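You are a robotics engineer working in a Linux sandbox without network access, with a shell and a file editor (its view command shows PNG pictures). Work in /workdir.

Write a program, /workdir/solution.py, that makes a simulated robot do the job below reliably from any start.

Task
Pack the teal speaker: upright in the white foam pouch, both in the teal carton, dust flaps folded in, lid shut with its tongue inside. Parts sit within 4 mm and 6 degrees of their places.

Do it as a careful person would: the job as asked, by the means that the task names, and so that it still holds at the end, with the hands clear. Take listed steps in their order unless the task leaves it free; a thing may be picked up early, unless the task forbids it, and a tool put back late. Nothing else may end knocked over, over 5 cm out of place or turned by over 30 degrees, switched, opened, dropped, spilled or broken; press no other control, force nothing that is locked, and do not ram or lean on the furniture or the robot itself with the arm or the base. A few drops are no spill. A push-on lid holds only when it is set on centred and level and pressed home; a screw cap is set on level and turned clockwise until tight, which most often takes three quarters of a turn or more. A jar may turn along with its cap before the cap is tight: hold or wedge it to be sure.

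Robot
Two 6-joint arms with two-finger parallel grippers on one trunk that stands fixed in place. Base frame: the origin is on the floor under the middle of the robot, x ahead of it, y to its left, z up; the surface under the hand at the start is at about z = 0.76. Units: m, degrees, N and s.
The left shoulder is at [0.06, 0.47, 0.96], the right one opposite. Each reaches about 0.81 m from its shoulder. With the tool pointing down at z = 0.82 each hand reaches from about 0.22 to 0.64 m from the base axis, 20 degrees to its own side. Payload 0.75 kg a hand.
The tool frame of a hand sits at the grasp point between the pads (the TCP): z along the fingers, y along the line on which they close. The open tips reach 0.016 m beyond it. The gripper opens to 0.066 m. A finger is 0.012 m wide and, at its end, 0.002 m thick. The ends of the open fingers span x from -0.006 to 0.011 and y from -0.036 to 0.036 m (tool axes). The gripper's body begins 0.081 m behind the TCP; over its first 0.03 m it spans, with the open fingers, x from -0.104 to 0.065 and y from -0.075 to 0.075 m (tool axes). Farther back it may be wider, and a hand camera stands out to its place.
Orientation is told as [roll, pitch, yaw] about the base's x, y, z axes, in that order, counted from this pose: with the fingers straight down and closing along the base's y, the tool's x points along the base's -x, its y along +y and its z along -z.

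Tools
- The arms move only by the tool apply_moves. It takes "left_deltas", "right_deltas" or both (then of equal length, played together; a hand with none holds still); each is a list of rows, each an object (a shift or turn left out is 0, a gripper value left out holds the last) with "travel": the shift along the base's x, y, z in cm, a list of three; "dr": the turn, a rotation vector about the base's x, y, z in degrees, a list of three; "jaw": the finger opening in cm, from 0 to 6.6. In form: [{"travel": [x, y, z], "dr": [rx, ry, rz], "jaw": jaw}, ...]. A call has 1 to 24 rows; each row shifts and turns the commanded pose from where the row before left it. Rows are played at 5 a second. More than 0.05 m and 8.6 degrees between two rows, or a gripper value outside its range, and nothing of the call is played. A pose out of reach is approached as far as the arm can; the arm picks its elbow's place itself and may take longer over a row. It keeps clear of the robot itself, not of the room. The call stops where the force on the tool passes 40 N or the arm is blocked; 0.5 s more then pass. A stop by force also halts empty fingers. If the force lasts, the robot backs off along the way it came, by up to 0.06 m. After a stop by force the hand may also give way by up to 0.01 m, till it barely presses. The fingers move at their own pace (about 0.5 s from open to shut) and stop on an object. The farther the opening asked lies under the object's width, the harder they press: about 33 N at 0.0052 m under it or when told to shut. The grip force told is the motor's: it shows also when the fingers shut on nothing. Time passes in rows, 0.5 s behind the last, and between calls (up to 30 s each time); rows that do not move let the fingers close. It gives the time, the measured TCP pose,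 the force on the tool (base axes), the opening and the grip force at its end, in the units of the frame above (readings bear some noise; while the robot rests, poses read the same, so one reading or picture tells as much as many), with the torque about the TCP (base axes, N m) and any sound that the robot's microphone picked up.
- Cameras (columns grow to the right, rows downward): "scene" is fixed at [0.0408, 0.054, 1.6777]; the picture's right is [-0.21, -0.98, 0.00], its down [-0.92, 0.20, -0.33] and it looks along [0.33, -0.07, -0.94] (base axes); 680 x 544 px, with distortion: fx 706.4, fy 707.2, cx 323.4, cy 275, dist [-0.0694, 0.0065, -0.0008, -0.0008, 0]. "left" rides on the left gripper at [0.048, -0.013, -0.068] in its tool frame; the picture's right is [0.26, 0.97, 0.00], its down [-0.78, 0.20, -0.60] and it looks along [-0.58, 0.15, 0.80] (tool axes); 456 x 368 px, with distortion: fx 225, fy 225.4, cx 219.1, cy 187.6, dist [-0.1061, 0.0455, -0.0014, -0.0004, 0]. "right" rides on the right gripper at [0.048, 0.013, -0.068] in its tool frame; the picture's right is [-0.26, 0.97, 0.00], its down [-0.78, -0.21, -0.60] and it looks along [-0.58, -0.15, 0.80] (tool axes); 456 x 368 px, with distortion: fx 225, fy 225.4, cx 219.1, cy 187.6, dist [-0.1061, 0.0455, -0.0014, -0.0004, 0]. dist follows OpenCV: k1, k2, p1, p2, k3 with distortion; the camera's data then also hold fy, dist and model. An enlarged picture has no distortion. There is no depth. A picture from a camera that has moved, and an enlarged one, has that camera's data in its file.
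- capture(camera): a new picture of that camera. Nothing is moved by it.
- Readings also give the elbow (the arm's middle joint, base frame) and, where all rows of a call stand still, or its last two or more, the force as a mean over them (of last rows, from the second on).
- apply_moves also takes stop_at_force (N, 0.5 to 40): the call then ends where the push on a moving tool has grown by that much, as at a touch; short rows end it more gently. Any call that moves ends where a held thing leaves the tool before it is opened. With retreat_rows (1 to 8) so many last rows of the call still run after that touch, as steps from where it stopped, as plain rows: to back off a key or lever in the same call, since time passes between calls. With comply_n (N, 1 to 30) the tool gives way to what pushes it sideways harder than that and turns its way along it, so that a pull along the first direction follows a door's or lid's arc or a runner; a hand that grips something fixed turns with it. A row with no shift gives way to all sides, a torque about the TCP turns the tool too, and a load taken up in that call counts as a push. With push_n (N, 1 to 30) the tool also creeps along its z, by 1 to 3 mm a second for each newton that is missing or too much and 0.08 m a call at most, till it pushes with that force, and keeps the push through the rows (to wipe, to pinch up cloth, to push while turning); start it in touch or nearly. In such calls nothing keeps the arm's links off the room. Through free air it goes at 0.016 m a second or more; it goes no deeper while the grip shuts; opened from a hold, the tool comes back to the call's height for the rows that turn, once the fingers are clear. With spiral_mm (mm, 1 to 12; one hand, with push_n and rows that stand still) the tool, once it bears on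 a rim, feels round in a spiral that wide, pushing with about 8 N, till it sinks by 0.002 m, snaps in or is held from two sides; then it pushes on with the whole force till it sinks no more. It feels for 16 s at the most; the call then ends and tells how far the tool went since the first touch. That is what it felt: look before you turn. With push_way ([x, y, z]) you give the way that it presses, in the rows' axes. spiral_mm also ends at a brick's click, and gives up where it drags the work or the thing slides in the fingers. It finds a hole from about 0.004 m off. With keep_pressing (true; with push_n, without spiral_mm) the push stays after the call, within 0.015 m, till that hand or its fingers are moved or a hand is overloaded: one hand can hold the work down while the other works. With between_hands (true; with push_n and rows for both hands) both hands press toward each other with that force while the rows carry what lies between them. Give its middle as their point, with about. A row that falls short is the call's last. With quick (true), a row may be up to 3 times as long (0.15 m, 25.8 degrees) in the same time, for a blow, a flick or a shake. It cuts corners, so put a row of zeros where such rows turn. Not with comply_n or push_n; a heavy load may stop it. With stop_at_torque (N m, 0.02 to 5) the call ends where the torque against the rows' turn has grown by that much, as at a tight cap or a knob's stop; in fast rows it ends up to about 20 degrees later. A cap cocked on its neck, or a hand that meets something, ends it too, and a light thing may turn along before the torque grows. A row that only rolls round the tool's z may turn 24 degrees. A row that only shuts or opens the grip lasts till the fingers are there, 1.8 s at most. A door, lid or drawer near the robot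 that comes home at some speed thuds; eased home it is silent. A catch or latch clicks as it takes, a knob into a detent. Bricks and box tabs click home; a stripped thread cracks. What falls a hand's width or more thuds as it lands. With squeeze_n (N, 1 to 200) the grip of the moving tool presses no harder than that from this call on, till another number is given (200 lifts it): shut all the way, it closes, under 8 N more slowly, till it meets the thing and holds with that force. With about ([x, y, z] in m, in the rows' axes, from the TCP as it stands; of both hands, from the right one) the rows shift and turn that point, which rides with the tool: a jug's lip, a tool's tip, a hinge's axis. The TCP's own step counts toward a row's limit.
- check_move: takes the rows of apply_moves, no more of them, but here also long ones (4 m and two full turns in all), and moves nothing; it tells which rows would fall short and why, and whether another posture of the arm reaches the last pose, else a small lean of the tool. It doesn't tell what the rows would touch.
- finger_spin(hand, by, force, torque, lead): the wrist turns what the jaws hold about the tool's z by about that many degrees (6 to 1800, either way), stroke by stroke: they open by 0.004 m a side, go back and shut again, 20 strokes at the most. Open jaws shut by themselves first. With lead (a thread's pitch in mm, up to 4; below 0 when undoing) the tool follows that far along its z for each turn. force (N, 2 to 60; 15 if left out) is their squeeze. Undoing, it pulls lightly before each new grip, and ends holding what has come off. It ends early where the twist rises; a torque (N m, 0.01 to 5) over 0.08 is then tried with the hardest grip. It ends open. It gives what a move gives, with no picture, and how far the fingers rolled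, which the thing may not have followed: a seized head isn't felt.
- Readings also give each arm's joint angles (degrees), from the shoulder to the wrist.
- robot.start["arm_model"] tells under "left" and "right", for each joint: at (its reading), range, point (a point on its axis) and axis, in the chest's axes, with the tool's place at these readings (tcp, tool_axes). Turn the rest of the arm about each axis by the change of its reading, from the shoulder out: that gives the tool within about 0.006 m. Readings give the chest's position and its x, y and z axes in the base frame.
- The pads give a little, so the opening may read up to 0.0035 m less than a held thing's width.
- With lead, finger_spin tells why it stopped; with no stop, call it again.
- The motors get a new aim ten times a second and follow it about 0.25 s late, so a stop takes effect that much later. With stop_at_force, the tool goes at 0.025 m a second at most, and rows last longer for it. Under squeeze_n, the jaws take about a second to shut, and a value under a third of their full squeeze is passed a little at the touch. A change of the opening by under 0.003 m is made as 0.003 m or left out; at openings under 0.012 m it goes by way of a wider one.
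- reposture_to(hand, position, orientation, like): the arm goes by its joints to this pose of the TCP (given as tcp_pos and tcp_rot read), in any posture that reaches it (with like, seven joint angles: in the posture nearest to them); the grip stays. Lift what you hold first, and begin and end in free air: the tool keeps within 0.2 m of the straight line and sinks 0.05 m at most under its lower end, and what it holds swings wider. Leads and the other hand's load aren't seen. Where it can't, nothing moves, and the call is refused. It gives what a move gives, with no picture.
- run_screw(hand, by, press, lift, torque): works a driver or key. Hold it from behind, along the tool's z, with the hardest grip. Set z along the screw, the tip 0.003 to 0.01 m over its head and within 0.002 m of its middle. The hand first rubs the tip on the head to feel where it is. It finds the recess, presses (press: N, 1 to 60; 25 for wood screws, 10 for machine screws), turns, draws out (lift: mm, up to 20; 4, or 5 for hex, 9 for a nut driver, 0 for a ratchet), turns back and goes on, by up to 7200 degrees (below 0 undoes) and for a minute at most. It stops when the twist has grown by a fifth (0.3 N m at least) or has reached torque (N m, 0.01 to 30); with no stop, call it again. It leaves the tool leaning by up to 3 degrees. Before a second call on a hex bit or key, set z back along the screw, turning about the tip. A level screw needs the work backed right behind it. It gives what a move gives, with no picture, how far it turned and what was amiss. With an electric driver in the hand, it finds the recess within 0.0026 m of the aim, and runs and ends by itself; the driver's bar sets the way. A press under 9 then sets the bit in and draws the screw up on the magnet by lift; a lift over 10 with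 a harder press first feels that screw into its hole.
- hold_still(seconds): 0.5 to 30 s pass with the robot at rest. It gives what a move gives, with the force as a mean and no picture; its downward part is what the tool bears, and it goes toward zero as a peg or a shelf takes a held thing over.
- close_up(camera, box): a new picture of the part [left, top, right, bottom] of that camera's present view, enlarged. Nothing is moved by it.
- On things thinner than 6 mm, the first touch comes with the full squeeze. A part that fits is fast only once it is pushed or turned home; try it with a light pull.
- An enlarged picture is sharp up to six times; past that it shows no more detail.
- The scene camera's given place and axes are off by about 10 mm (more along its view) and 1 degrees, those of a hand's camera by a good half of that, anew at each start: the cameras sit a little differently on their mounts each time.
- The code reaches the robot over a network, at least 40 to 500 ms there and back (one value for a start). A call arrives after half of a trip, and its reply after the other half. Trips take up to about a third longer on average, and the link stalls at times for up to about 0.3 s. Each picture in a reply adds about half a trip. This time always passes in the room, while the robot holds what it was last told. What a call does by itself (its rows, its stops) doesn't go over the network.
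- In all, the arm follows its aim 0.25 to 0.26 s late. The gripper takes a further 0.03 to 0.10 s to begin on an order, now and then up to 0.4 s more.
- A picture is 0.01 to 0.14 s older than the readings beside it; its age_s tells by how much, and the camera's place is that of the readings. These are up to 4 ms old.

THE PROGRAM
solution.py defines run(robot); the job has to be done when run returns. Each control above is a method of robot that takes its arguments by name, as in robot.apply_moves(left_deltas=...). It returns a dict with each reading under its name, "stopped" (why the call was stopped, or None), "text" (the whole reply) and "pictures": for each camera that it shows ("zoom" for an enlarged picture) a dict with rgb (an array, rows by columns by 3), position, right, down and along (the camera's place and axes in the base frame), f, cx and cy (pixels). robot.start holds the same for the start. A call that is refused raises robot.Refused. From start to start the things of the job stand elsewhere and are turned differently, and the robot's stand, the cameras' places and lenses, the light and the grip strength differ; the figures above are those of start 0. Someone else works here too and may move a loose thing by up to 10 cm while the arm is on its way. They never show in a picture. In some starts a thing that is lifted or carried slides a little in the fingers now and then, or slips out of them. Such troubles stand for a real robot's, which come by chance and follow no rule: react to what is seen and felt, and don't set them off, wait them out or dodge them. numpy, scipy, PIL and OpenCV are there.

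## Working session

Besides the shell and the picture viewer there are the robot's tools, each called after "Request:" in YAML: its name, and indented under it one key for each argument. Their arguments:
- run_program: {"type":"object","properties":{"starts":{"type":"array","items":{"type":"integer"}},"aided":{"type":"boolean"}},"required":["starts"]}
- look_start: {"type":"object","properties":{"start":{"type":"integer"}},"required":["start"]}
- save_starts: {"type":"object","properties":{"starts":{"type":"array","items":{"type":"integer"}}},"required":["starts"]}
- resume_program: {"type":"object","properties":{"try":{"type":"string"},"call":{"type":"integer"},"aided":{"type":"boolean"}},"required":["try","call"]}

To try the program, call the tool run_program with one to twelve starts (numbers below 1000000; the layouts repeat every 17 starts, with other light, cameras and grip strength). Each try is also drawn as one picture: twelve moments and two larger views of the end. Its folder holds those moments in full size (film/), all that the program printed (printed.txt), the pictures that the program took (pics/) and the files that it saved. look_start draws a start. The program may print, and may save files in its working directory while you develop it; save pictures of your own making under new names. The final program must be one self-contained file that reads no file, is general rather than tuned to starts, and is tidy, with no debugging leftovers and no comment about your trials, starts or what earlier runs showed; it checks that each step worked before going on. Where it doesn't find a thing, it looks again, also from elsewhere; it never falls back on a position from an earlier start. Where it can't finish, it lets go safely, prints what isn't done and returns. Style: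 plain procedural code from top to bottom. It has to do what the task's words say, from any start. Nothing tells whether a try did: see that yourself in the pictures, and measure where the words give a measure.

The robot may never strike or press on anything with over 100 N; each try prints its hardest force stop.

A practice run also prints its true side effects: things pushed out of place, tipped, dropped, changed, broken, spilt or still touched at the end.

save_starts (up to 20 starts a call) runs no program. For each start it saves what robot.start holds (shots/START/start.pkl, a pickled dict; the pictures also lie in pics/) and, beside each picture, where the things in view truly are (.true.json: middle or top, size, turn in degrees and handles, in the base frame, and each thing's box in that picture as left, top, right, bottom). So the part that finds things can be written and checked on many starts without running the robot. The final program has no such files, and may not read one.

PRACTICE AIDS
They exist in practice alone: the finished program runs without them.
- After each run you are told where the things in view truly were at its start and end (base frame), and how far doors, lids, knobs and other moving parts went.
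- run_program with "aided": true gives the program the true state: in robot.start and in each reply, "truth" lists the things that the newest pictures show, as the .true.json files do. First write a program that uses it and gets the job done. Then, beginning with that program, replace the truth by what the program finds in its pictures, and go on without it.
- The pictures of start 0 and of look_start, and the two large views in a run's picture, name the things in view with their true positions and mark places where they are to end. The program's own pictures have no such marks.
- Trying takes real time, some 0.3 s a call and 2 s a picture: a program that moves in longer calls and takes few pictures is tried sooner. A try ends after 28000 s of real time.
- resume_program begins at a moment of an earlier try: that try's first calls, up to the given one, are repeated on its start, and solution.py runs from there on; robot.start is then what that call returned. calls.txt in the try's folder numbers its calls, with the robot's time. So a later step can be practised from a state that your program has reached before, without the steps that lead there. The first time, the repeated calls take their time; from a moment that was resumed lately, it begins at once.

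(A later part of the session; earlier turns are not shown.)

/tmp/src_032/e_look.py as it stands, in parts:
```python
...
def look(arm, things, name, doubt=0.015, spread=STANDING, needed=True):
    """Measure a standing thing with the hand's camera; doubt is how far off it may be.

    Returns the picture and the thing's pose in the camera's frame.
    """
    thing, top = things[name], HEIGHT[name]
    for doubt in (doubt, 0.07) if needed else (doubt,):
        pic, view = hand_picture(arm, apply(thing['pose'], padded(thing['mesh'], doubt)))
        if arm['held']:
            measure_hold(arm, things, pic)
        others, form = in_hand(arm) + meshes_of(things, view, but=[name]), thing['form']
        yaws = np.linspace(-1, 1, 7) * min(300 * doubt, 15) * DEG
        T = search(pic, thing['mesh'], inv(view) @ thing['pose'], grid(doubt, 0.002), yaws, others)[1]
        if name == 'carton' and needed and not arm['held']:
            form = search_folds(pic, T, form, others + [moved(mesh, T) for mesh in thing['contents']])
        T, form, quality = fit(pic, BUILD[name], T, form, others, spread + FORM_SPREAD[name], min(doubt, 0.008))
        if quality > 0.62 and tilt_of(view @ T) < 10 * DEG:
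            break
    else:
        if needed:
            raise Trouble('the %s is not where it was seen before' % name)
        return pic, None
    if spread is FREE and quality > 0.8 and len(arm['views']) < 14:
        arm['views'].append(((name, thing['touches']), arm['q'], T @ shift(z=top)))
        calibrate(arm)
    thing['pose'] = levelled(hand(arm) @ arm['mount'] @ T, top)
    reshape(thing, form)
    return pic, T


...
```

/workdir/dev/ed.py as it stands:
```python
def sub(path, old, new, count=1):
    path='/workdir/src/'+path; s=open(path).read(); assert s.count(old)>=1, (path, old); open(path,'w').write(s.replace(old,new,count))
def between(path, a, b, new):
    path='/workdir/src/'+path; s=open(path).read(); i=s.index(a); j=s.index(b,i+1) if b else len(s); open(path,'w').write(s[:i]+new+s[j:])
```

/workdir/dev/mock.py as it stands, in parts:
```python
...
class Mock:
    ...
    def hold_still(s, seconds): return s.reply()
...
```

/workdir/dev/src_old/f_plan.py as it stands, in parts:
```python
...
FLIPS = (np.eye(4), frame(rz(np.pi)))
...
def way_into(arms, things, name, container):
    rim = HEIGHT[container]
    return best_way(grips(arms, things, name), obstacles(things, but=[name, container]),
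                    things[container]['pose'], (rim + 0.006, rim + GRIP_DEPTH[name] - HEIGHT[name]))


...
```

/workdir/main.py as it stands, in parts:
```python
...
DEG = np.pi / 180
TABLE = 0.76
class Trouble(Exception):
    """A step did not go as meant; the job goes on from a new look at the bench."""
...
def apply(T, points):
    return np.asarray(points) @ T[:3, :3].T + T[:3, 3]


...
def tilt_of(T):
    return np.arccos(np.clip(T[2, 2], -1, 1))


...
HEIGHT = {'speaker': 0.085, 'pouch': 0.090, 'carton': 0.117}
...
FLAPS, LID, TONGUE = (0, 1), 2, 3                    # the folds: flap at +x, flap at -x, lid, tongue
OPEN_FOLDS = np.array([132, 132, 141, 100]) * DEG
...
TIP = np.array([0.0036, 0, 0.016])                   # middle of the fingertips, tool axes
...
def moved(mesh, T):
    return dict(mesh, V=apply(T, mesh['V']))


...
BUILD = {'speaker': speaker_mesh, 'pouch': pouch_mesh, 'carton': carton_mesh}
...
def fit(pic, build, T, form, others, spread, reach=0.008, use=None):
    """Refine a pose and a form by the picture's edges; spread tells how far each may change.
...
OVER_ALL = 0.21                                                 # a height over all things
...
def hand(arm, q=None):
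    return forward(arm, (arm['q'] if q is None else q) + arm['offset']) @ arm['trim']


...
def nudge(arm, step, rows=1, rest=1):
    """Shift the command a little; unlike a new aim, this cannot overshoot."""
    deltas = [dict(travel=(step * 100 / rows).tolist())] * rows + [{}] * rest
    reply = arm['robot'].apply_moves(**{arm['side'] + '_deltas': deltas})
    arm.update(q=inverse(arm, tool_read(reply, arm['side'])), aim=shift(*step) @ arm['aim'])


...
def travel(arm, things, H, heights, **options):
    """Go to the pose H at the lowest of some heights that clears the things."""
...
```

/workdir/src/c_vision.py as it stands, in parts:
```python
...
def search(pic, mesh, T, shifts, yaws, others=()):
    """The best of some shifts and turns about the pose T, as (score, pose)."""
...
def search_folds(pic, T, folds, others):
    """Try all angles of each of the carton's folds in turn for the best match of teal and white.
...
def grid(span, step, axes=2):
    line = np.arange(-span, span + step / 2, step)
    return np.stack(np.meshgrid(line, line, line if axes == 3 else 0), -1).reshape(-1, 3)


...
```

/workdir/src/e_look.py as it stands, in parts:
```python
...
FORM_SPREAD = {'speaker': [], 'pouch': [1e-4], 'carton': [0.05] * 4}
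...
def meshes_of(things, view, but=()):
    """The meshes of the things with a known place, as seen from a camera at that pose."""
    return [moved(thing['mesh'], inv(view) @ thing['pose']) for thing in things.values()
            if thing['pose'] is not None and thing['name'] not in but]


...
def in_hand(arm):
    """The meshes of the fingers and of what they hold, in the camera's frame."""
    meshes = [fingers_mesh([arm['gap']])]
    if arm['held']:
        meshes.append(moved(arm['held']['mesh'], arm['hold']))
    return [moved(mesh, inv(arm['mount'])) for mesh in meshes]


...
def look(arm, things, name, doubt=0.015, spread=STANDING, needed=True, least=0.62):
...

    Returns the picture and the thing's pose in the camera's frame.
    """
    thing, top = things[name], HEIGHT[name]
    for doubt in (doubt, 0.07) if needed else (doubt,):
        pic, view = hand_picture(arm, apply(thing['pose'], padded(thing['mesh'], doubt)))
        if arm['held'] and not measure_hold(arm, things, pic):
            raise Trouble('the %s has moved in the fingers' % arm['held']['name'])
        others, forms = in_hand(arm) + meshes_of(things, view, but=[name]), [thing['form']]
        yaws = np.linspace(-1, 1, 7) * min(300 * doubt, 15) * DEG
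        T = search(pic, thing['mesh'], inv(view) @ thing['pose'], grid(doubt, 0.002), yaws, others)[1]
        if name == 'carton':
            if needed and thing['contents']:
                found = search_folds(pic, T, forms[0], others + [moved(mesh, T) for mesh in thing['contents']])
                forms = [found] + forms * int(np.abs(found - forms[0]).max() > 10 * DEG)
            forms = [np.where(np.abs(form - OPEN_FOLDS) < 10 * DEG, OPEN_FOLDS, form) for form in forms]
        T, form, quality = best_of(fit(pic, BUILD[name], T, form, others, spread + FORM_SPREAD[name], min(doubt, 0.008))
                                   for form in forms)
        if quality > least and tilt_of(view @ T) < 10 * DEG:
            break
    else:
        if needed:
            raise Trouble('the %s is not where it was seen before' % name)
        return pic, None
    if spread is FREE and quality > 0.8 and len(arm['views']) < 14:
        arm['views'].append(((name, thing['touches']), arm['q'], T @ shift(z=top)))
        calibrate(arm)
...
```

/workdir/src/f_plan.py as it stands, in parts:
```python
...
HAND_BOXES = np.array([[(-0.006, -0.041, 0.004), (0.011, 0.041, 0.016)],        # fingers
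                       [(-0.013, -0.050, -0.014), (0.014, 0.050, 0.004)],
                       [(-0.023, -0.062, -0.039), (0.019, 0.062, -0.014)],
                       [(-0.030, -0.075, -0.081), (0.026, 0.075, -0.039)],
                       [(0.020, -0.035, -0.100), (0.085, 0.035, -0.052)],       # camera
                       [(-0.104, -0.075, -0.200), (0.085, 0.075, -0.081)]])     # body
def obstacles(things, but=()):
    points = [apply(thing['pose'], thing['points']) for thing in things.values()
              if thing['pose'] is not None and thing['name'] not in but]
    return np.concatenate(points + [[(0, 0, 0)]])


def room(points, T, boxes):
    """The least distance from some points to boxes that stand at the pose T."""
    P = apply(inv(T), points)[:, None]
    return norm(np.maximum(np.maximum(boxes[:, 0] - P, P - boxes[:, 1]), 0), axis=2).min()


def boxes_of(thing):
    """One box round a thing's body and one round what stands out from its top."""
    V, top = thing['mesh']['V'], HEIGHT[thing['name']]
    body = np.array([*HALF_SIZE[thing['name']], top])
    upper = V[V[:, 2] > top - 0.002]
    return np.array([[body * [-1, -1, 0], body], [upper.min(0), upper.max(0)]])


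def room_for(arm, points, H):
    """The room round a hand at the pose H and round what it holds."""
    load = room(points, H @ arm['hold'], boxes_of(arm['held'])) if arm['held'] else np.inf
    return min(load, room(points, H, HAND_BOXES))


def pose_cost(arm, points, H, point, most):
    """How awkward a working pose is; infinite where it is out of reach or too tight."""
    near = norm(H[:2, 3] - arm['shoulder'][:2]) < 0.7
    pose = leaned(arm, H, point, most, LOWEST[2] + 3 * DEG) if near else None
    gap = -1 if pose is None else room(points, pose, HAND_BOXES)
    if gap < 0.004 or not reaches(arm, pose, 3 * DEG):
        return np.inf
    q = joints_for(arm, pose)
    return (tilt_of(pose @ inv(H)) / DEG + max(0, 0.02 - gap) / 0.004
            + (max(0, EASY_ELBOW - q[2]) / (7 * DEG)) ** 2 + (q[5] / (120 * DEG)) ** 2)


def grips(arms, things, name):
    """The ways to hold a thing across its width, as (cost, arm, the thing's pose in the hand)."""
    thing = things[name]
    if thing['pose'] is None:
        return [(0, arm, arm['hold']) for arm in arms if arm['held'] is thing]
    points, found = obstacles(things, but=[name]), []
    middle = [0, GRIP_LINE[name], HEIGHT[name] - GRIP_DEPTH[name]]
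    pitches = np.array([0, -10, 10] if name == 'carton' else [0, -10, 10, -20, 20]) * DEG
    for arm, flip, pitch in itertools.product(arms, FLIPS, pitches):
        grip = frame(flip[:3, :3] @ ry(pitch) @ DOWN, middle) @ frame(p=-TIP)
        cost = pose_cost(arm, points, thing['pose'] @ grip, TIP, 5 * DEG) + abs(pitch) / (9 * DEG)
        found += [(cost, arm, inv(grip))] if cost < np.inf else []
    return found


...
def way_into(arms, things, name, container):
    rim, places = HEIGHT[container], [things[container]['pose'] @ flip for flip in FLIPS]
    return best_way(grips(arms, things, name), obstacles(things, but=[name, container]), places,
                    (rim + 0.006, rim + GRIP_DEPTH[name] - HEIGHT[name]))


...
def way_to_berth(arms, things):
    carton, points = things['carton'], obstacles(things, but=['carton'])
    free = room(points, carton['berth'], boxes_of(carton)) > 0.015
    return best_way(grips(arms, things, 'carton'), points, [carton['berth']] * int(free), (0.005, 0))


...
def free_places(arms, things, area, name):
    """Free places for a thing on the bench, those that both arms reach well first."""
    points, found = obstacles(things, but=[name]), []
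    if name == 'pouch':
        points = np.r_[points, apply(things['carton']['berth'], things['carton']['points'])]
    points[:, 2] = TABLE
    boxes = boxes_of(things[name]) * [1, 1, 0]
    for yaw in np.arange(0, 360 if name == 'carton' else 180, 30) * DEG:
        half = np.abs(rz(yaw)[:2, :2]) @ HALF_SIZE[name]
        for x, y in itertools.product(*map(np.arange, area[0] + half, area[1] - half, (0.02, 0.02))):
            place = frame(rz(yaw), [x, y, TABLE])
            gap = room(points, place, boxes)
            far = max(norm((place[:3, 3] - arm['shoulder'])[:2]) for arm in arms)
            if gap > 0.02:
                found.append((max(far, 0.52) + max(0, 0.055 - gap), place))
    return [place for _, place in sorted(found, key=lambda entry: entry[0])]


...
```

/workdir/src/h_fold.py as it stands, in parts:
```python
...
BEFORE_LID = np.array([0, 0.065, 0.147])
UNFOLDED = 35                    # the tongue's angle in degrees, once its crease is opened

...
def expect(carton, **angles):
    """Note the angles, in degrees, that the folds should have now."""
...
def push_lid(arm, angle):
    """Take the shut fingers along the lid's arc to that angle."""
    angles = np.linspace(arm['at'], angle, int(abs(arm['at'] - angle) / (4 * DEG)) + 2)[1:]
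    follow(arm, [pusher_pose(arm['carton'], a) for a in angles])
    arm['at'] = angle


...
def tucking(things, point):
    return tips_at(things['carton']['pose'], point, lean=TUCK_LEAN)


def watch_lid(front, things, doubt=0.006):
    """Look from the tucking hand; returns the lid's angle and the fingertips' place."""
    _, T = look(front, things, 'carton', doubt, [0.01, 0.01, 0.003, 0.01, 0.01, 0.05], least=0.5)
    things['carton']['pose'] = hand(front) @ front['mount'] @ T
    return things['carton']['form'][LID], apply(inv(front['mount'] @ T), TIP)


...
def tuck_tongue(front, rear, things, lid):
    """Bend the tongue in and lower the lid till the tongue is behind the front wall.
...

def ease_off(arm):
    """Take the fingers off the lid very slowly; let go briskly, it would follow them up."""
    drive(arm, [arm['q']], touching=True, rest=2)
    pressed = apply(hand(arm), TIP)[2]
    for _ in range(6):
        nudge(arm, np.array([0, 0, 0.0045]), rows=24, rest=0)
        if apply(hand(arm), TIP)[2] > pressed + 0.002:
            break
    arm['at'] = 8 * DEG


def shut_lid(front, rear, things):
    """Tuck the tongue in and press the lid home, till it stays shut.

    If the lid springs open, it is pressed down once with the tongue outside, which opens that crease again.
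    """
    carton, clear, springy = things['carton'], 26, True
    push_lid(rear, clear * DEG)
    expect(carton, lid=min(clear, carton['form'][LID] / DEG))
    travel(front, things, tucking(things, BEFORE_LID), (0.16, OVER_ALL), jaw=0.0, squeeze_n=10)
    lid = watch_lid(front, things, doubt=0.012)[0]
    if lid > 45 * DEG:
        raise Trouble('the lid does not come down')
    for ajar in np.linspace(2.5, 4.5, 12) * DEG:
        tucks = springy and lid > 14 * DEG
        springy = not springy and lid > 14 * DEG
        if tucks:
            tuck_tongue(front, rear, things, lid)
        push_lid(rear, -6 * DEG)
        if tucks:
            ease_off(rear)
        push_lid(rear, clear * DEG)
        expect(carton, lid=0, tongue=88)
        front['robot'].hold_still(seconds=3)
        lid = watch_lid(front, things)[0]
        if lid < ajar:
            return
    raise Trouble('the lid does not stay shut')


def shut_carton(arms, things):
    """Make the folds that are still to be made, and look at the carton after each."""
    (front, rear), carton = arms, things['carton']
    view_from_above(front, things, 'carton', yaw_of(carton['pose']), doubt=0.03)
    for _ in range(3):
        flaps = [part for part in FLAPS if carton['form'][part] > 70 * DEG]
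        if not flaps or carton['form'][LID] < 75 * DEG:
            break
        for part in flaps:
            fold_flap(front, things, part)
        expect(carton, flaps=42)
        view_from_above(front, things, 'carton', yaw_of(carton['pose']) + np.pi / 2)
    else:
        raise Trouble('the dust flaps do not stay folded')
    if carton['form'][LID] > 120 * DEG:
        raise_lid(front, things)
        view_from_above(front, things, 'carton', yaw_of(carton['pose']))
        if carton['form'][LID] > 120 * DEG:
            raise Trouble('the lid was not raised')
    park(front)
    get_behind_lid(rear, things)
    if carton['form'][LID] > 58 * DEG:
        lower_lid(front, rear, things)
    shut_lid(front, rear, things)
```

```bash
cd /workdir && python3 - <<'EOF'
import sys; sys.path.insert(0, 'dev')
from ed import *
between('e_look.py', "        others, forms = in_hand(arm)", "        if quality > least and tilt_of(view @ T)", '''        others, form = in_hand(arm) + meshes_of(things, view, but=[name]), thing['form']
        yaws = np.linspace(-1, 1, 7) * min(300 * doubt, 15) * DEG
        T = search(pic, thing['mesh'], inv(view) @ thing['pose'], grid(doubt, 0.002), yaws, others)[1]
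        if name == 'carton':
            if needed and thing['contents']:
                form = search_folds(pic, T, form, others + [moved(mesh, T) for mesh in thing['contents']])
            form = np.where(np.abs(form - OPEN_FOLDS) < 10 * DEG, OPEN_FOLDS, form)
        T, form, quality = fit(pic, BUILD[name], T, form, others, spread + FORM_SPREAD[name], min(doubt, 0.008))
''')
sub('f_plan.py', "[[(0, 0, 0)]]", "[[(0, 0, 1)]]")
sub('f_plan.py', '''def room_for(arm''', '''def room_from_above(points, thing, place):
    """The room round a thing at some place, whatever the heights."""
    return room(points, place, boxes_of(thing) * [1, 1, 0] + [[0, 0, -1], [0, 0, 1]])


def is_overhung(things, name):
    """Whether the carton's lid or a flap is in the way over a thing."""
    points = obstacles(things, but=[name])
    return room_from_above(points[points[:, 2] > TABLE + 0.11], things[name], things[name]['pose']) < 0.006


def room_for(arm''')
sub('f_plan.py', "    gap = -1 if pose is None else room(points, pose, HAND_BOXES)\n",
    "    gap = -1 if pose is None else room(np.r_[points, points - [0, 0, 0.03]], pose, HAND_BOXES)\n")
sub('f_plan.py', '''    points, found = obstacles(things, but=[name]), []
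    middle =''', '''    if is_overhung(things, name):
        return []
    points, found = obstacles(things, but=[name]), []
    middle =''')
sub('f_plan.py', '''    rim, places = HEIGHT[container], [things[container]['pose'] @ flip for flip in FLIPS]
''', '''    rim = HEIGHT[container]
    places = [] if is_overhung(things, container) else [things[container]['pose'] @ flip for flip in FLIPS]
''')
sub('f_plan.py', "    free = room(points, carton['berth'], boxes_of(carton)) > 0.015\n", "    free = room_from_above(points, carton, carton['berth']) > 0.012\n")
sub('f_plan.py', '''    points[:, 2] = TABLE
    boxes = boxes_of(things[name]) * [1, 1, 0]
''', '')
sub('f_plan.py', "gap = room(points, place, boxes)", "gap = room_from_above(points, things[name], place)")
between('h_fold.py', "def ease_off(arm):", "def shut_carton(", '''def ease_off(arm):
    """Take the fingers off the lid very slowly; let go briskly, it would follow them up."""
    pressed = apply(hand(arm), TIP)[2]
    for _ in range(10):
        nudge(arm, np.array([0, 0, 0.0045]), rows=24, rest=0)
        if apply(hand(arm), TIP)[2] > pressed + 0.006:
            break
    arm['at'] = 10 * DEG


def shut_lid(front, rear, things):
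    """Tuck the tongue in and press the lid home, till it stays shut.

    If the lid springs open, it is pressed down once with the tongue outside, which opens that crease again.
    """
    carton = things['carton']
    push_lid(rear, CLEAR_LID)
    expect(carton, lid=min(CLEAR_LID, carton['form'][LID]) / DEG)
    travel(front, things, tucking(things, BEFORE_LID), (0.16, OVER_ALL), jaw=0.0, squeeze_n=10)
    lid = watch_lid(front, things, doubt=0.012)[0]
    if lid > 45 * DEG:
        raise Trouble('the lid does not come down')
    for ajar in np.linspace(3.5, 5, 6) * DEG:
        if lid > TONGUE_OUT and carton['form'][TONGUE] > 50 * DEG:
            push_lid(rear, PRESSED_LID)
            push_lid(rear, CLEAR_LID)
            expect(carton, tongue=23)
            lid = watch_lid(front, things)[0]
        if lid > TONGUE_OUT:
            tuck_tongue(front, rear, things, lid)
        push_lid(rear, PRESSED_LID)
        ease_off(rear)
        push_lid(rear, CLEAR_LID)
        expect(carton, lid=0, tongue=88)
        front['robot'].hold_still(seconds=5)
        lid = watch_lid(front, things)[0]
        if lid < ajar:
            return
    raise Trouble('the lid does not stay shut')


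''')
sub('h_fold.py', "UNFOLDED = 35 ", "CLEAR_LID, PRESSED_LID = 26 * DEG, -6 * DEG    # the pushing hand's places on the lid's arc\nTONGUE_OUT = 14 * DEG            # a lid that stands higher has its tongue outside\nUNFOLDED = 35 ")
EOF
sh dev/build.sh; cat dev/plan_test.py | head -50; time python3 dev/plan_test.py 2>&1 | cut -c1-230
```

```text
import sys, json, pickle, time; sys.path.insert(0,'/workdir')
from main import *
class R: start = pickle.load(open('/workdir/shots/3/start.pkl','rb'))
arms = [new_arm(R, s) for s in ('left','right')]
N = {'teal carton': 'carton', 'white foam pouch': 'pouch', 'teal speaker': 'speaker'}
NEAR = {1: .327, 4: .327, 13: .327, 5: .275, 6: .275, 10: .275, 14: .275, 15: .275}
def layout(s):
    things = new_things()
    for t in json.load(open(f'/workdir/shots/{s}/pics/000_scene.true.json'))['things']:
        if t['name'] in N: things[N[t['name']]]['pose'] = frame(rz(t['yaw']*DEG), [*t['centre'][:2], TABLE])
    return things
def area_of(s, things):
    feet = np.concatenate([apply(thing['pose'], rounded(*HALF_SIZE[name], 0, 0)) for name, thing in things.items()])
    area = np.array([[NEAR.get(s % 17, .226), feet[:, 1].min()-.02], feet.max(0)[:2]+[0, .02]])
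    things['carton']['berth'] = frame(rz(5*DEG), [max(0.35, area[0, 0]+0.062), 0.135, TABLE])
    return area
def play(things, area):
    o = ''; t0 = time.time()
    for k in range(8):
        if not transfers(things): break
        try: name, arm, hold, goal = next_move(arms, things, area)
        except Trouble as e: o += ' FAIL ' + str(e); break
        pitch = tilt_of(frame(DOWN) @ hold)/DEG
        if isinstance(goal, str):
            o += f" | {name[:3]}>{goal[:3]} {arm['side'][0]} p{pitch:.0f} c{way_into(arms, things, name, goal)[0]:.1f}"; del things[name]
        else:
            o += f" | {name[:3]}>({goal[0,3]:.2f},{goal[1,3]:+.2f},{yaw_of(goal)/DEG:.0f}) {arm['side'][0]} p{pitch:.0f}"; things[name]['pose'] = goal; things[name]['carried'] += 1
    else: o += ' LOOP'
    return o + f' [{time.time()-t0:.1f}s]'
if __name__ == '__main__':
    for s in range(17):
        things = layout(s); print(s, play(things, area_of(s, things)))
0  | spe>pou r p10 c1.5 | pou>(0.26,-0.06,-90) r p0 | car>(0.35,+0.14,5) l p0 | pou>car l p0 c0.3 [0.7s]
1  | spe>pou r p0 c2.0 | pou>(0.38,-0.05,180) r p0 | car>(0.39,+0.14,5) l p0 | pou>car l p20 c3.3 [0.8s]
2  | spe>(0.25,+0.07,-90) l p20 | spe>pou r p0 c1.4 | pou>(0.26,-0.15,90) r p0 | car>(0.35,+0.14,5) l p0 | pou>car l p20 c3.0 [9.0s]
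3  | spe>pou r p10 c2.1 | pou>(0.29,-0.05,150) r p0 | pou>car l p0 c0.3 [0.6s]
4  | spe>pou r p10 c2.7 | pou>(0.38,-0.04,0) r p20 | car>(0.39,+0.14,5) l p0 | pou>car l p20 c4.2 [0.6s]
5  | spe>pou r p10 c2.6 | pou>(0.33,-0.05,180) r p0 | car>(0.35,+0.14,5) l p0 | pou>car l p10 c1.8 [0.7s]
6  | spe>pou r p0 c0.5 | pou>(0.33,-0.06,0) r p0 | car>(0.35,+0.14,5) l p0 | pou>car l p10 c2.2 [0.6s]
7  | spe>pou r p20 c5.2 | pou>(0.26,-0.06,90) r p20 | car>(0.35,+0.14,5) l p0 | pou>car l p0 c0.3 [0.6s]
8  | spe>pou r p10 c1.8 | pou>(0.26,-0.06,-90) r p0 | car>(0.35,+0.14,5) l p0 | pou>car l p0 c0.3 [0.5s]
9  | spe>pou r p0 c0.4 | pou>(0.26,-0.06,90) r p0 | car>(0.35,+0.14,5) l p0 | pou>car l p0 c0.3 [0.6s]
10  | spe>pou r p10 c1.7 | pou>(0.31,-0.05,-90) r p0 | car>(0.35,+0.14,5) l p0 | pou>car l p0 c1.9 [0.6s]
11  | spe>pou r p10 c1.8 | pou>(0.26,-0.06,90) r p10 | car>(0.35,+0.14,5) l p0 | pou>car l p0 c0.3 [0.7s]
12  | spe>pou r p10 c1.6 | pou>(0.26,-0.06,-90) r p20 | car>(0.35,+0.14,5) l p0 | pou>car l p0 c0.3 [0.6s]
13  | spe>pou r p10 c2.4 | pou>(0.38,-0.06,0) r p10 | car>(0.39,+0.14,5) l p0 | pou>car l p20 c3.3 [0.7s]
14  | spe>pou r p10 c2.2 | pou>(0.33,-0.06,0) r p0 | car>(0.35,+0.14,5) l p0 | pou>car l p10 c2.4 [0.6s]
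15  | pou>(0.31,-0.08,-90) r p0 | spe>pou r p20 c3.7 | car>(0.35,+0.14,5) l p0 | pou>car l p10 c1.5 [1.0s]
16  | car>(0.28,+0.14,-60) l p0 | spe>pou r p20 c3.4 | pou>(0.26,-0.05,-90) r p10 | car>(0.35,+0.14,5) l p0 | pou>car l p0 c0.3 [5.4s]
real	0m24.999s
user	0m23.388s
sys	0m1.265s
```

```bash
cd /workdir && cat dev/plan_rand.py; export OMP_NUM_THREADS=1; (timeout 400 python3 dev/plan_rand.py 1 50 > /tmp/p1.txt 2>&1 & timeout 400 python3 dev/plan_rand.py 2 50 > /tmp/p2.txt 2>&1; wait); wc -l /tmp/p[12].txt; cat /tmp/p1.txt /tmp/p2.txt | grep -E "FAIL|LOOP|Error" | cut -c1-330
```

```text
import sys; sys.path.insert(0,'/workdir/dev')
from plan_test import *
rng = np.random.default_rng(int(sys.argv[1]))
for k in range(int(sys.argv[2])):
    s = k % 17; things = layout(s); area = area_of(s, things); name = rng.choice(['speaker', 'speaker', 'pouch', 'carton'])
    for _ in range(100):
        a = rng.uniform(0, 7); d = rng.uniform(0.05, 0.1); P = shift(d*np.cos(a), d*np.sin(a)) @ things[name]['pose'] @ frame(rz(rng.uniform(-.3, .3)))
        feet = apply(P, rounded(*HALF_SIZE[name], 0, 0))
        if feet[:, 0].min() > area[0, 0] and feet[:, 0].max() < area[0, 0]+0.27 and room(obstacles(things, but=[name]), P, boxes_of(things[name])) > 0.015: break
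    things[name]['pose'] = P; o = play(things, area)
    if 'FAIL' in o or 'LOOP' in o or o.count('|') > 5 or any(float(c) > 7 for c in __import__('re').findall(r' c(\d+\.\d)', o)): print(s, name, P[:2, 3].round(2), round(yaw_of(P)/DEG), o, flush=True)
  2 /tmp/p1.txt
  1 /tmp/p2.txt
  3 total
15 speaker [ 0.47 -0.07] 112  | car>(0.33,+0.08,-60) l p0 | car>(0.33,+0.08,-60) l p0 | car>(0.33,+0.08,-60) l p0 | car>(0.33,+0.08,-60) l p0 | car>(0.33,+0.08,-60) l p0 | car>(0.33,+0.08,-60) l p0 | car>(0.33,+0.08,-60) l p0 | car>(0.33,+0.08,-60) l p0 LOOP [29.9s]
```

Request:
run_program:
  starts: [29,30,32,20,21,22]
  aided: true

```text
start 29: the program ran to its end; ended at 374 s after 197 calls; force stops 0; side effects: none; picture: runs/053_start29/film.png
truly, at the start (base frame, m): teal carton middle [0.428, 0.175, 0.819], turned 22.0 degrees; white foam pouch middle [0.323, 0.024, 0.805], turned -114.0 degrees; teal speaker middle [0.308, -0.187, 0.808], turned 155.0 degrees; right teal dust flap middle [0.366, 0.149, 0.889], turned to 132.0 degrees (shut 0.0, open 90.0); tongue of the teal carton middle [0.457, 0.101, 0.926], turned to 100.0 degrees (shut 90.0, open 0.0); teal carton lid middle [0.45, 0.12, 0.899], turned to 140.1 degrees (shut 0.0, open 90.0); left teal dust flap middle [0.491, 0.198, 0.889], turned to 132.0 degrees (shut 0.0, open 90.0); volume knob middle [0.554, 0.033, 0.85], turned to 60.0 degrees (shut 0.0, open 120.0); right dust flap middle [0.621, 0.218, 0.894], turned to 90.0 degrees (shut 0.0, open 90.0); left dust flap middle [0.623, 0.106, 0.894], turned to 90.0 degrees (shut 0.0, open 90.0); power key middle [0.557, 0.006, 0.846], slid to -0.0 (shut 0.0, open 0.002); tuck flap middle [0.653, 0.162, 0.952], turned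 to 12.0 degrees (shut 90.0, open 0.0); carton lid middle [0.655, 0.162, 0.911], turned to 90.0 degrees (shut 0.0, open 90.0); portable speaker middle [0.555, 0.008, 0.802], turned -86.0 degrees; volume knob middle [0.563, -0.087, 0.85], turned to 60.0 degrees (shut 0.0, open 120.0); power key middle [0.562, -0.114, 0.846], slid to -0.0 (shut 0.0, open 0.002)
truly, at the end (base frame, m): teal carton middle [0.355, 0.138, 0.819], turned 4.0 degrees; white foam pouch middle [0.354, 0.139, 0.809], turned 4.0 degrees; check scale tare button middle [0.274, -0.485, 0.779], slid to -0.0 (shut 0.0, open 0.002); check scale middle [0.36, -0.43, 0.769], turned -90.0 degrees; tongue of the teal carton middle [0.353, 0.171, 0.87], turned to 87.9 degrees (shut 90.0, open 0.0); teal carton lid middle [0.355, 0.137, 0.878], turned to 0.0 degrees (shut 0.0, open 90.0); right teal dust flap middle [0.317, 0.134, 0.877], turned to 0.6 degrees (shut 0.0, open 90.0); scrap of tape middle [0.583, 0.423, 0.76], turned -48.0 degrees; left teal dust flap middle [0.394, 0.139, 0.877], turned to 0.6 degrees (shut 0.0, open 90.0)
truly, parts that move: right teal dust flap turns from 0 (shut) to 90 (open) degrees: 132 at the start, -0 to 132.2 on the way, 0.6 at the end; tongue of the teal carton turns from 90 (shut) to 0 (open) degrees: 100 at the start, 16.8 to 110 on the way, 87.9 at the end; teal carton lid turns from 0 (shut) to 90 (open) degrees: 140.1 at the start, -0 to 143 on the way, 0 at the end; left teal dust flap turns from 0 (shut) to 90 (open) degrees: 132 at the start, -0 to 132 on the way, 0.6 at the end; volume knob turns from 0 (shut) to 120 (open) degrees: 60 at the start, 60 to 60 on the way, 60 at the end; right dust flap turns from 0 (shut) to 90 (open) degrees: 90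 at the start, 90 to 90 on the way, 90 at the end; left dust flap turns from 0 (shut) to 90 (open) degrees: 90 at the start, 90 to 90 on the way, 90 at the end; power key slides from 0 (shut) to 2 (open) mm: -0 at the start, -0 to -0 on the way, -0 at the end

start 30: the program ran to its end; ended at 433 s after 237 calls; force stops 0; side effects: none; picture: runs/053_start30/film.png
truly, at the start (base frame, m): teal carton middle [0.477, 0.134, 0.819], turned 161.0 degrees; white foam pouch middle [0.449, -0.034, 0.805], turned 101.0 degrees; teal speaker middle [0.426, -0.157, 0.808], turned -71.0 degrees; left teal dust flap middle [0.414, 0.158, 0.889], turned to 132.0 degrees (shut 0.0, open 90.0); right teal dust flap middle [0.541, 0.114, 0.889], turned to 132.0 degrees (shut 0.0, open 90.0); power key middle [0.662, -0.114, 0.846], slid to -0.0 (shut 0.0, open 0.002); volume knob middle [0.663, -0.087, 0.85], turned to 60.0 degrees (shut 0.0, open 120.0); volume knob middle [0.665, -0.207, 0.85], turned to 60.0 degrees (shut 0.0, open 120.0); power key middle [0.667, -0.234, 0.846], slid to -0.0 (shut 0.0, open 0.002); carrying strap middle [0.655, -0.156, 0.809], turned to -0.0 degrees (shut 0.0, open 180.0); teal carton lid middle [0.497, 0.191, 0.899], turned to 140.1 degrees (shut 0.0, open 90.0); check scale middle [0.46, -0.43, 0.769], turned -90.0 degrees; portable speaker middle [0.66, -0.112, 0.802], turned -96.0 degrees; power key middle [0.657, 0.006, 0.846], slid to -0.0 (shut 0.0, open 0.002); tongue of the teal carton middle [0.503, 0.209, 0.926], turned to 100.0 degrees (shut 90.0, open 0.0); carrying strap middle [0.658, -0.036, 0.809], turned to -0.0 degrees (shut 0.0, open 180.0)
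truly, at the end (base frame, m): teal carton middle [0.389, 0.137, 0.819], turned 2.0 degrees; check scale tare button middle [0.374, -0.485, 0.779], slid to -0.0 (shut 0.0, open 0.002); check scale middle [0.46, -0.43, 0.769], turned -90.0 degrees; tongue of the teal carton middle [0.388, 0.17, 0.87], turned to 87.9 degrees (shut 90.0, open 0.0); right teal dust flap middle [0.351, 0.134, 0.877], turned to 0.6 degrees (shut 0.0, open 90.0); teal carton lid middle [0.389, 0.136, 0.878], turned to 0.0 degrees (shut 0.0, open 90.0)
truly, parts that move: left teal dust flap turns from 0 (shut) to 90 (open) degrees: 132 at the start, -0 to 132.1 on the way, 0.6 at the end; right teal dust flap turns from 0 (shut) to 90 (open) degrees: 132 at the start, -0 to 132.1 on the way, 0.6 at the end; power key slides from 0 (shut) to 2 (open) mm: -0 at the start, -0 to -0 on the way, -0 at the end; volume knob turns from 0 (shut) to 120 (open) degrees: 60 at the start, 60 to 60 on the way, 60 at the end; volume knob turns from 0 (shut) to 120 (open) degrees: 60 at the start, 60 to 60 on the way, 60 at the end; carrying strap turns from 0 (shut) to 180 (open) degrees: -0 at the start, -0 to -0 on the way, -0 at the end; teal carton lid turns from 0 (shut) to 90 (open) degrees: 140.1 at the start, -0 to 144.4 on the way, 0 at the end; tongue of the teal carton turns from 90 (shut) to 0 (open) degrees: 100 at the start, 15.2 to 110 on the way, 87.9 at the end

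start 32: the program ran to its end; ended at 623 s after 241 calls; force stops 0; side effects: gift lid is still touched; picture: runs/053_start32/film.png
truly, at the start (base frame, m): teal carton middle [0.471, 0.104, 0.819], turned -85.0 degrees; white foam pouch middle [0.407, -0.079, 0.805], turned 153.0 degrees; teal speaker middle [0.516, -0.052, 0.808], turned 100.0 degrees; tongue of the teal carton middle [0.392, 0.098, 0.926], turned to 100.0 degrees (shut 90.0, open 0.0); teal carton lid middle [0.412, 0.1, 0.899], turned to 140.1 degrees (shut 0.0, open 90.0); left teal dust flap middle [0.475, 0.037, 0.889], turned to 132.0 degrees (shut 0.0, open 90.0); right teal dust flap middle [0.464, 0.171, 0.889], turned to 132.0 degrees (shut 0.0, open 90.0); volume knob middle [0.615, -0.157, 0.85], turned to 60.0 degrees (shut 0.0, open 120.0); power key middle [0.612, -0.064, 0.846], slid to -0.0 (shut 0.0, open 0.002); volume knob middle [0.613, -0.037, 0.85], turned to 60.0 degrees (shut 0.0, open 120.0); power key middle [0.617, -0.184, 0.846], slid to -0.0 (shut 0.0, open 0.002); carrying strap middle [0.605, -0.106, 0.809], turned to -0.0 degrees (shut 0.0, open 180.0); portable speaker middle [0.61, -0.061, 0.802], turned -96.0 degrees; portable speaker middle [0.615, -0.181, 0.802], turned -87.0 degrees; power key middle [0.607, 0.056, 0.846], slid to -0.0 (shut 0.0, open 0.002); check scale middle [0.41, -0.38, 0.769], turned -90.0 degrees
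truly, at the end (base frame, m): teal carton middle [0.356, 0.16, 0.819], turned 0.0 degrees; white foam pouch middle [0.355, 0.162, 0.809], turned 180.0 degrees; teal speaker middle [0.354, 0.162, 0.816], turned 180.0 degrees; teal carton lid middle [0.356, 0.159, 0.879], turned to 0.6 degrees (shut 0.0, open 90.0); tongue of the teal carton middle [0.356, 0.193, 0.871], turned to 88.4 degrees (shut 90.0, open 0.0); right teal dust flap middle [0.318, 0.158, 0.877], turned to 0.7 degrees (shut 0.0, open 90.0); left teal dust flap middle [0.395, 0.158, 0.877], turned to 0.7 degrees (shut 0.0, open 90.0); volume knob middle [0.604, 0.083, 0.85], turned to 60.0 degrees (shut 0.0, open 120.0); power key middle [0.607, 0.056, 0.846], slid to -0.0 (shut 0.0, open 0.002); portable speaker middle [0.605, 0.059, 0.802], turned -86.0 degrees; right dust flap middle [0.671, 0.268, 0.894], turned to 90.0 degrees (shut 0.0, open 90.0); left dust flap middle [0.673, 0.156, 0.894], turned to 90.0 degrees (shut 0.0, open 90.0); volume knob middle [0.613, -0.037, 0.85], turned to 60.0 degrees (shut 0.0, open 120.0); speaker carton middle [0.671, 0.212, 0.819], turned 91.0 degrees; tuck flap middle [0.703, 0.213, 0.952], turned to 12.0 degrees (shut 90.0, open 0.0); carton lid middle [0.705, 0.213, 0.911], turned to 90.0 degrees (shut 0.0, open 90.0)
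truly, parts that move: tongue of the teal carton turns from 90 (shut) to 0 (open) degrees: 100 at the start, 15.1 to 110 on the way, 88.4 at the end; teal carton lid turns from 0 (shut) to 90 (open) degrees: 140.1 at the start, -0 to 143.3 on the way, 0.6 at the end; left teal dust flap turns from 0 (shut) to 90 (open) degrees: 132 at the start, -0 to 132.1 on the way, 0.7 at the end; right teal dust flap turns from 0 (shut) to 90 (open) degrees: 132 at the start, -0 to 132.1 on the way, 0.7 at the end; volume knob turns from 0 (shut) to 120 (open) degrees: 60 at the start, 60 to 60 on the way, 60 at the end; power key slides from 0 (shut) to 2 (open) mm: -0 at the start, -0 to -0 on the way, -0 at the end; volume knob turns from 0 (shut) to 120 (open) degrees: 60 at the start, 60 to 60 on the way, 60 at the end; carrying strap turns from 0 (shut) to 180 (open) degrees: -0 at the start, -0 to -0 on the way, -0 at the end
Going on from a new look: there is no room for the hand round the pouch
time up

start 20: the program ran to its end; ended at 409 s after 189 calls; force stops 0; side effects: none; picture: runs/053_start20/film.png
truly, at the start (base frame, m): teal carton middle [0.371, 0.135, 0.819], turned 3.0 degrees; white foam pouch middle [0.44, -0.2, 0.805], turned 123.0 degrees; teal speaker middle [0.32, -0.077, 0.808], turned 30.0 degrees; tongue of the teal carton middle [0.375, 0.056, 0.926], turned to 100.0 degrees (shut 90.0, open 0.0); right teal dust flap middle [0.304, 0.13, 0.889], turned to 132.0 degrees (shut 0.0, open 90.0); teal carton lid middle [0.374, 0.076, 0.899], turned to 140.1 degrees (shut 0.0, open 90.0); left teal dust flap middle [0.438, 0.137, 0.889], turned to 132.0 degrees (shut 0.0, open 90.0); volume knob middle [0.563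, -0.087, 0.85], turned to 60.0 degrees (shut 0.0, open 120.0); power key middle [0.562, -0.114, 0.846], slid to -0.0 (shut 0.0, open 0.002); volume knob middle [0.565, -0.207, 0.85], turned to 60.0 degrees (shut 0.0, open 120.0); power key middle [0.557, 0.006, 0.846], slid to -0.0 (shut 0.0, open 0.002); carrying strap middle [0.555, -0.156, 0.809], turned to -0.0 degrees (shut 0.0, open 180.0); portable speaker middle [0.56, -0.111, 0.802], turned -96.0 degrees; volume knob middle [0.554, 0.033, 0.85], turned to 60.0 degrees (shut 0.0, open 120.0); carrying strap middle [0.558, -0.036, 0.809], turned to -0.0 degrees (shut 0.0, open 180.0); power key middle [0.567, -0.234, 0.846], slid to -0.0 (shut 0.0, open 0.002)
truly, at the end (base frame, m): teal carton middle [0.374, 0.134, 0.819], turned 3.0 degrees; white foam pouch middle [0.374, 0.135, 0.809], turned -177.0 degrees; teal speaker middle [0.373, 0.136, 0.816], turned -177.0 degrees; check scale tare button middle [0.274, -0.485, 0.779], slid to -0.0 (shut 0.0, open 0.002); check scale middle [0.36, -0.43, 0.769], turned -90.0 degrees; tongue of the teal carton middle [0.373, 0.166, 0.87], turned to 87.8 degrees (shut 90.0, open 0.0); scrap of tape middle [0.583, 0.423, 0.76], turned -48.0 degrees; right teal dust flap middle [0.336, 0.13, 0.877], turned to 0.6 degrees (shut 0.0, open 90.0); teal carton lid middle [0.374, 0.132, 0.878], turned to 0.0 degrees (shut 0.0, open 90.0); left teal dust flap middle [0.413, 0.134, 0.877], turned to 0.6 degrees (shut 0.0, open 90.0); power key middle [0.567, -0.234, 0.846], slid to -0.0 (shut 0.0, open 0.002); volume knob middle [0.565, -0.207, 0.85], turned to 60.0 degrees (shut 0.0, open 120.0)
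truly, parts that move: tongue of the teal carton turns from 90 (shut) to 0 (open) degrees: 100 at the start, 16.8 to 100 on the way, 87.8 at the end; right teal dust flap turns from 0 (shut) to 90 (open) degrees: 132 at the start, -0 to 132 on the way, 0.6 at the end; teal carton lid turns from 0 (shut) to 90 (open) degrees: 140.1 at the start, -0 to 149.1 on the way, 0 at the end; left teal dust flap turns from 0 (shut) to 90 (open) degrees: 132 at the start, -0 to 132 on the way, 0.6 at the end; volume knob turns from 0 (shut) to 120 (open) degrees: 60 at the start, 60 to 60 on the way, 60 at the end; power key slides from 0 (shut) to 2 (open) mm: -0 at the start, -0 to -0 on the way, -0 at the end; volume knob turns from 0 (shut) to 120 (open) degrees: 60 at the start, 60 to 60 on the way, 60 at the end; carrying strap turns from 0 (shut) to 180 (open) degrees: -0 at the start, -0 to -0 on the way, -0 at the end

start 21: the program ran to its end; ended at 440 s after 216 calls; force stops 0; side effects: none; picture: runs/053_start21/film.png
truly, at the start (base frame, m): teal carton middle [0.448, 0.146, 0.819], turned 41.0 degrees; white foam pouch middle [0.443, -0.04, 0.805], turned 119.0 degrees; teal speaker middle [0.398, -0.178, 0.808], turned 163.0 degrees; right teal dust flap middle [0.398, 0.1, 0.889], turned to 132.0 degrees (shut 0.0, open 90.0); teal carton lid middle [0.487, 0.102, 0.899], turned to 140.1 degrees (shut 0.0, open 90.0); tongue of the teal carton middle [0.5, 0.087, 0.926], turned to 100.0 degrees (shut 90.0, open 0.0); left teal dust flap middle [0.499, 0.189, 0.889], turned to 132.0 degrees (shut 0.0, open 90.0); volume knob middle [0.663, -0.087, 0.85], turned to 60.0 degrees (shut 0.0, open 120.0); power key middle [0.662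, -0.114, 0.846], slid to -0.0 (shut 0.0, open 0.002); power key middle [0.657, 0.006, 0.846], slid to -0.0 (shut 0.0, open 0.002); volume knob middle [0.665, -0.207, 0.85], turned to 60.0 degrees (shut 0.0, open 120.0); carrying strap middle [0.655, -0.156, 0.809], turned to -0.0 degrees (shut 0.0, open 180.0); volume knob middle [0.654, 0.033, 0.85], turned to 60.0 degrees (shut 0.0, open 120.0); portable speaker middle [0.66, -0.111, 0.802], turned -96.0 degrees; carrying strap middle [0.658, -0.036, 0.809], turned to -0.0 degrees (shut 0.0, open 180.0); power key middle [0.667, -0.234, 0.846], slid to -0.0 (shut 0.0, open 0.002)
truly, at the end (base frame, m): teal carton middle [0.41, 0.147, 0.819], turned 5.0 degrees; white foam pouch middle [0.41, 0.146, 0.809], turned 6.0 degrees; teal speaker middle [0.41, 0.144, 0.816], turned -175.0 degrees; check scale tare button middle [0.374, -0.485, 0.779], slid to -0.0 (shut 0.0, open 0.002); check scale middle [0.46, -0.43, 0.769], turned -90.0 degrees; tongue of the teal carton middle [0.407, 0.18, 0.87], turned to 87.8 degrees (shut 90.0, open 0.0); right teal dust flap middle [0.372, 0.142, 0.877], turned to 0.6 degrees (shut 0.0, open 90.0); teal carton lid middle [0.41, 0.146, 0.878], turned to 0.0 degrees (shut 0.0, open 90.0); left teal dust flap middle [0.449, 0.149, 0.877], turned to 0.6 degrees (shut 0.0, open 90.0)
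truly, parts that move: right teal dust flap turns from 0 (shut) to 90 (open) degrees: 132 at the start, -0 to 132.2 on the way, 0.6 at the end; teal carton lid turns from 0 (shut) to 90 (open) degrees: 140.1 at the start, -0 to 140.6 on the way, 0 at the end; tongue of the teal carton turns from 90 (shut) to 0 (open) degrees: 100 at the start, 15.2 to 106.3 on the way, 87.8 at the end; left teal dust flap turns from 0 (shut) to 90 (open) degrees: 132 at the start, -0 to 132 on the way, 0.6 at the end; volume knob turns from 0 (shut) to 120 (open) degrees: 60 at the start, 60 to 60 on the way, 60 at the end; power key slides from 0 (shut) to 2 (open) mm: -0 at the start, -0 to -0 on the way, -0 at the end; volume knob turns from 0 (shut) to 120 (open) degrees: 60 at the start, 60 to 60 on the way, 60 at the end; carrying strap turns from 0 (shut) to 180 (open) degrees: -0 at the start, -0 to -0 on the way, -0 at the end

start 22: the program ran to its end; ended at 415 s after 206 calls; force stops 0; side effects: none; picture: runs/053_start22/film.png
truly, at the start (base frame, m): teal carton middle [0.398, 0.143, 0.819], turned 32.0 degrees; white foam pouch middle [0.481, -0.149, 0.805], turned -92.0 degrees; teal speaker middle [0.348, -0.042, 0.808], turned 95.0 degrees; right teal dust flap middle [0.342, 0.106, 0.889], turned to 132.0 degrees (shut 0.0, open 90.0); tongue of the teal carton middle [0.44, 0.076, 0.926], turned to 100.0 degrees (shut 90.0, open 0.0); teal carton lid middle [0.429, 0.092, 0.899], turned to 140.1 degrees (shut 0.0, open 90.0); left teal dust flap middle [0.456, 0.177, 0.889], turned to 132.0 degrees (shut 0.0, open 90.0); volume knob middle [0.604, 0.083, 0.85], turned to 60.0 degrees (shut 0.0, open 120.0); power key middle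 [0.607, 0.056, 0.846], slid to -0.0 (shut 0.0, open 0.002); volume knob middle [0.615, -0.157, 0.85], turned to 60.0 degrees (shut 0.0, open 120.0); power key middle [0.612, -0.064, 0.846], slid to -0.0 (shut 0.0, open 0.002); volume knob middle [0.613, -0.037, 0.85], turned to 60.0 degrees (shut 0.0, open 120.0); power key middle [0.617, -0.184, 0.846], slid to -0.0 (shut 0.0, open 0.002); check scale middle [0.41, -0.38, 0.769], turned -90.0 degrees; carrying strap middle [0.605, -0.106, 0.809], turned to -0.0 degrees (shut 0.0, open 180.0); portable speaker middle [0.605, 0.058, 0.802], turned -86.0 degrees
truly, at the end (base frame, m): teal carton middle [0.358, 0.142, 0.819], turned 5.0 degrees; teal speaker middle [0.357, 0.142, 0.816], turned -175.0 degrees; check scale tare button middle [0.324, -0.435, 0.779], slid to -0.0 (shut 0.0, open 0.002); check scale middle [0.41, -0.38, 0.769], turned -90.0 degrees; tongue of the teal carton middle [0.355, 0.174, 0.87], turned to 87.8 degrees (shut 90.0, open 0.0); teal carton lid middle [0.358, 0.14, 0.878], turned to 0.0 degrees (shut 0.0, open 90.0); right teal dust flap middle [0.319, 0.136, 0.877], turned to 0.6 degrees (shut 0.0, open 90.0); left teal dust flap middle [0.396, 0.144, 0.877], turned to 0.6 degrees (shut 0.0, open 90.0); scrap of tape middle [0.633, 0.473, 0.76], turned -48.0 degrees
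truly, parts that move: right teal dust flap turns from 0 (shut) to 90 (open) degrees: 132 at the start, -0 to 132 on the way, 0.6 at the end; tongue of the teal carton turns from 90 (shut) to 0 (open) degrees: 100 at the start, 16.8 to 109.7 on the way, 87.8 at the end; teal carton lid turns from 0 (shut) to 90 (open) degrees: 140.1 at the start, -0 to 146.5 on the way, 0 at the end; left teal dust flap turns from 0 (shut) to 90 (open) degrees: 132 at the start, -0 to 132 on the way, 0.6 at the end; volume knob turns from 0 (shut) to 120 (open) degrees: 60 at the start, 60 to 60 on the way, 60 at the end; power key slides from 0 (shut) to 2 (open) mm: -0 at the start, -0 to -0 on the way, -0 at the end; volume knob turns from 0 (shut) to 120 (open) degrees: 60 at the start, 60 to 60 on the way, 60 at the end; volume knob turns from 0 (shut) to 120 (open) degrees: 60 at the start, 60 to 60 on the way, 60 at the end
Going on from a new look: the speaker is not where it was seen before
```

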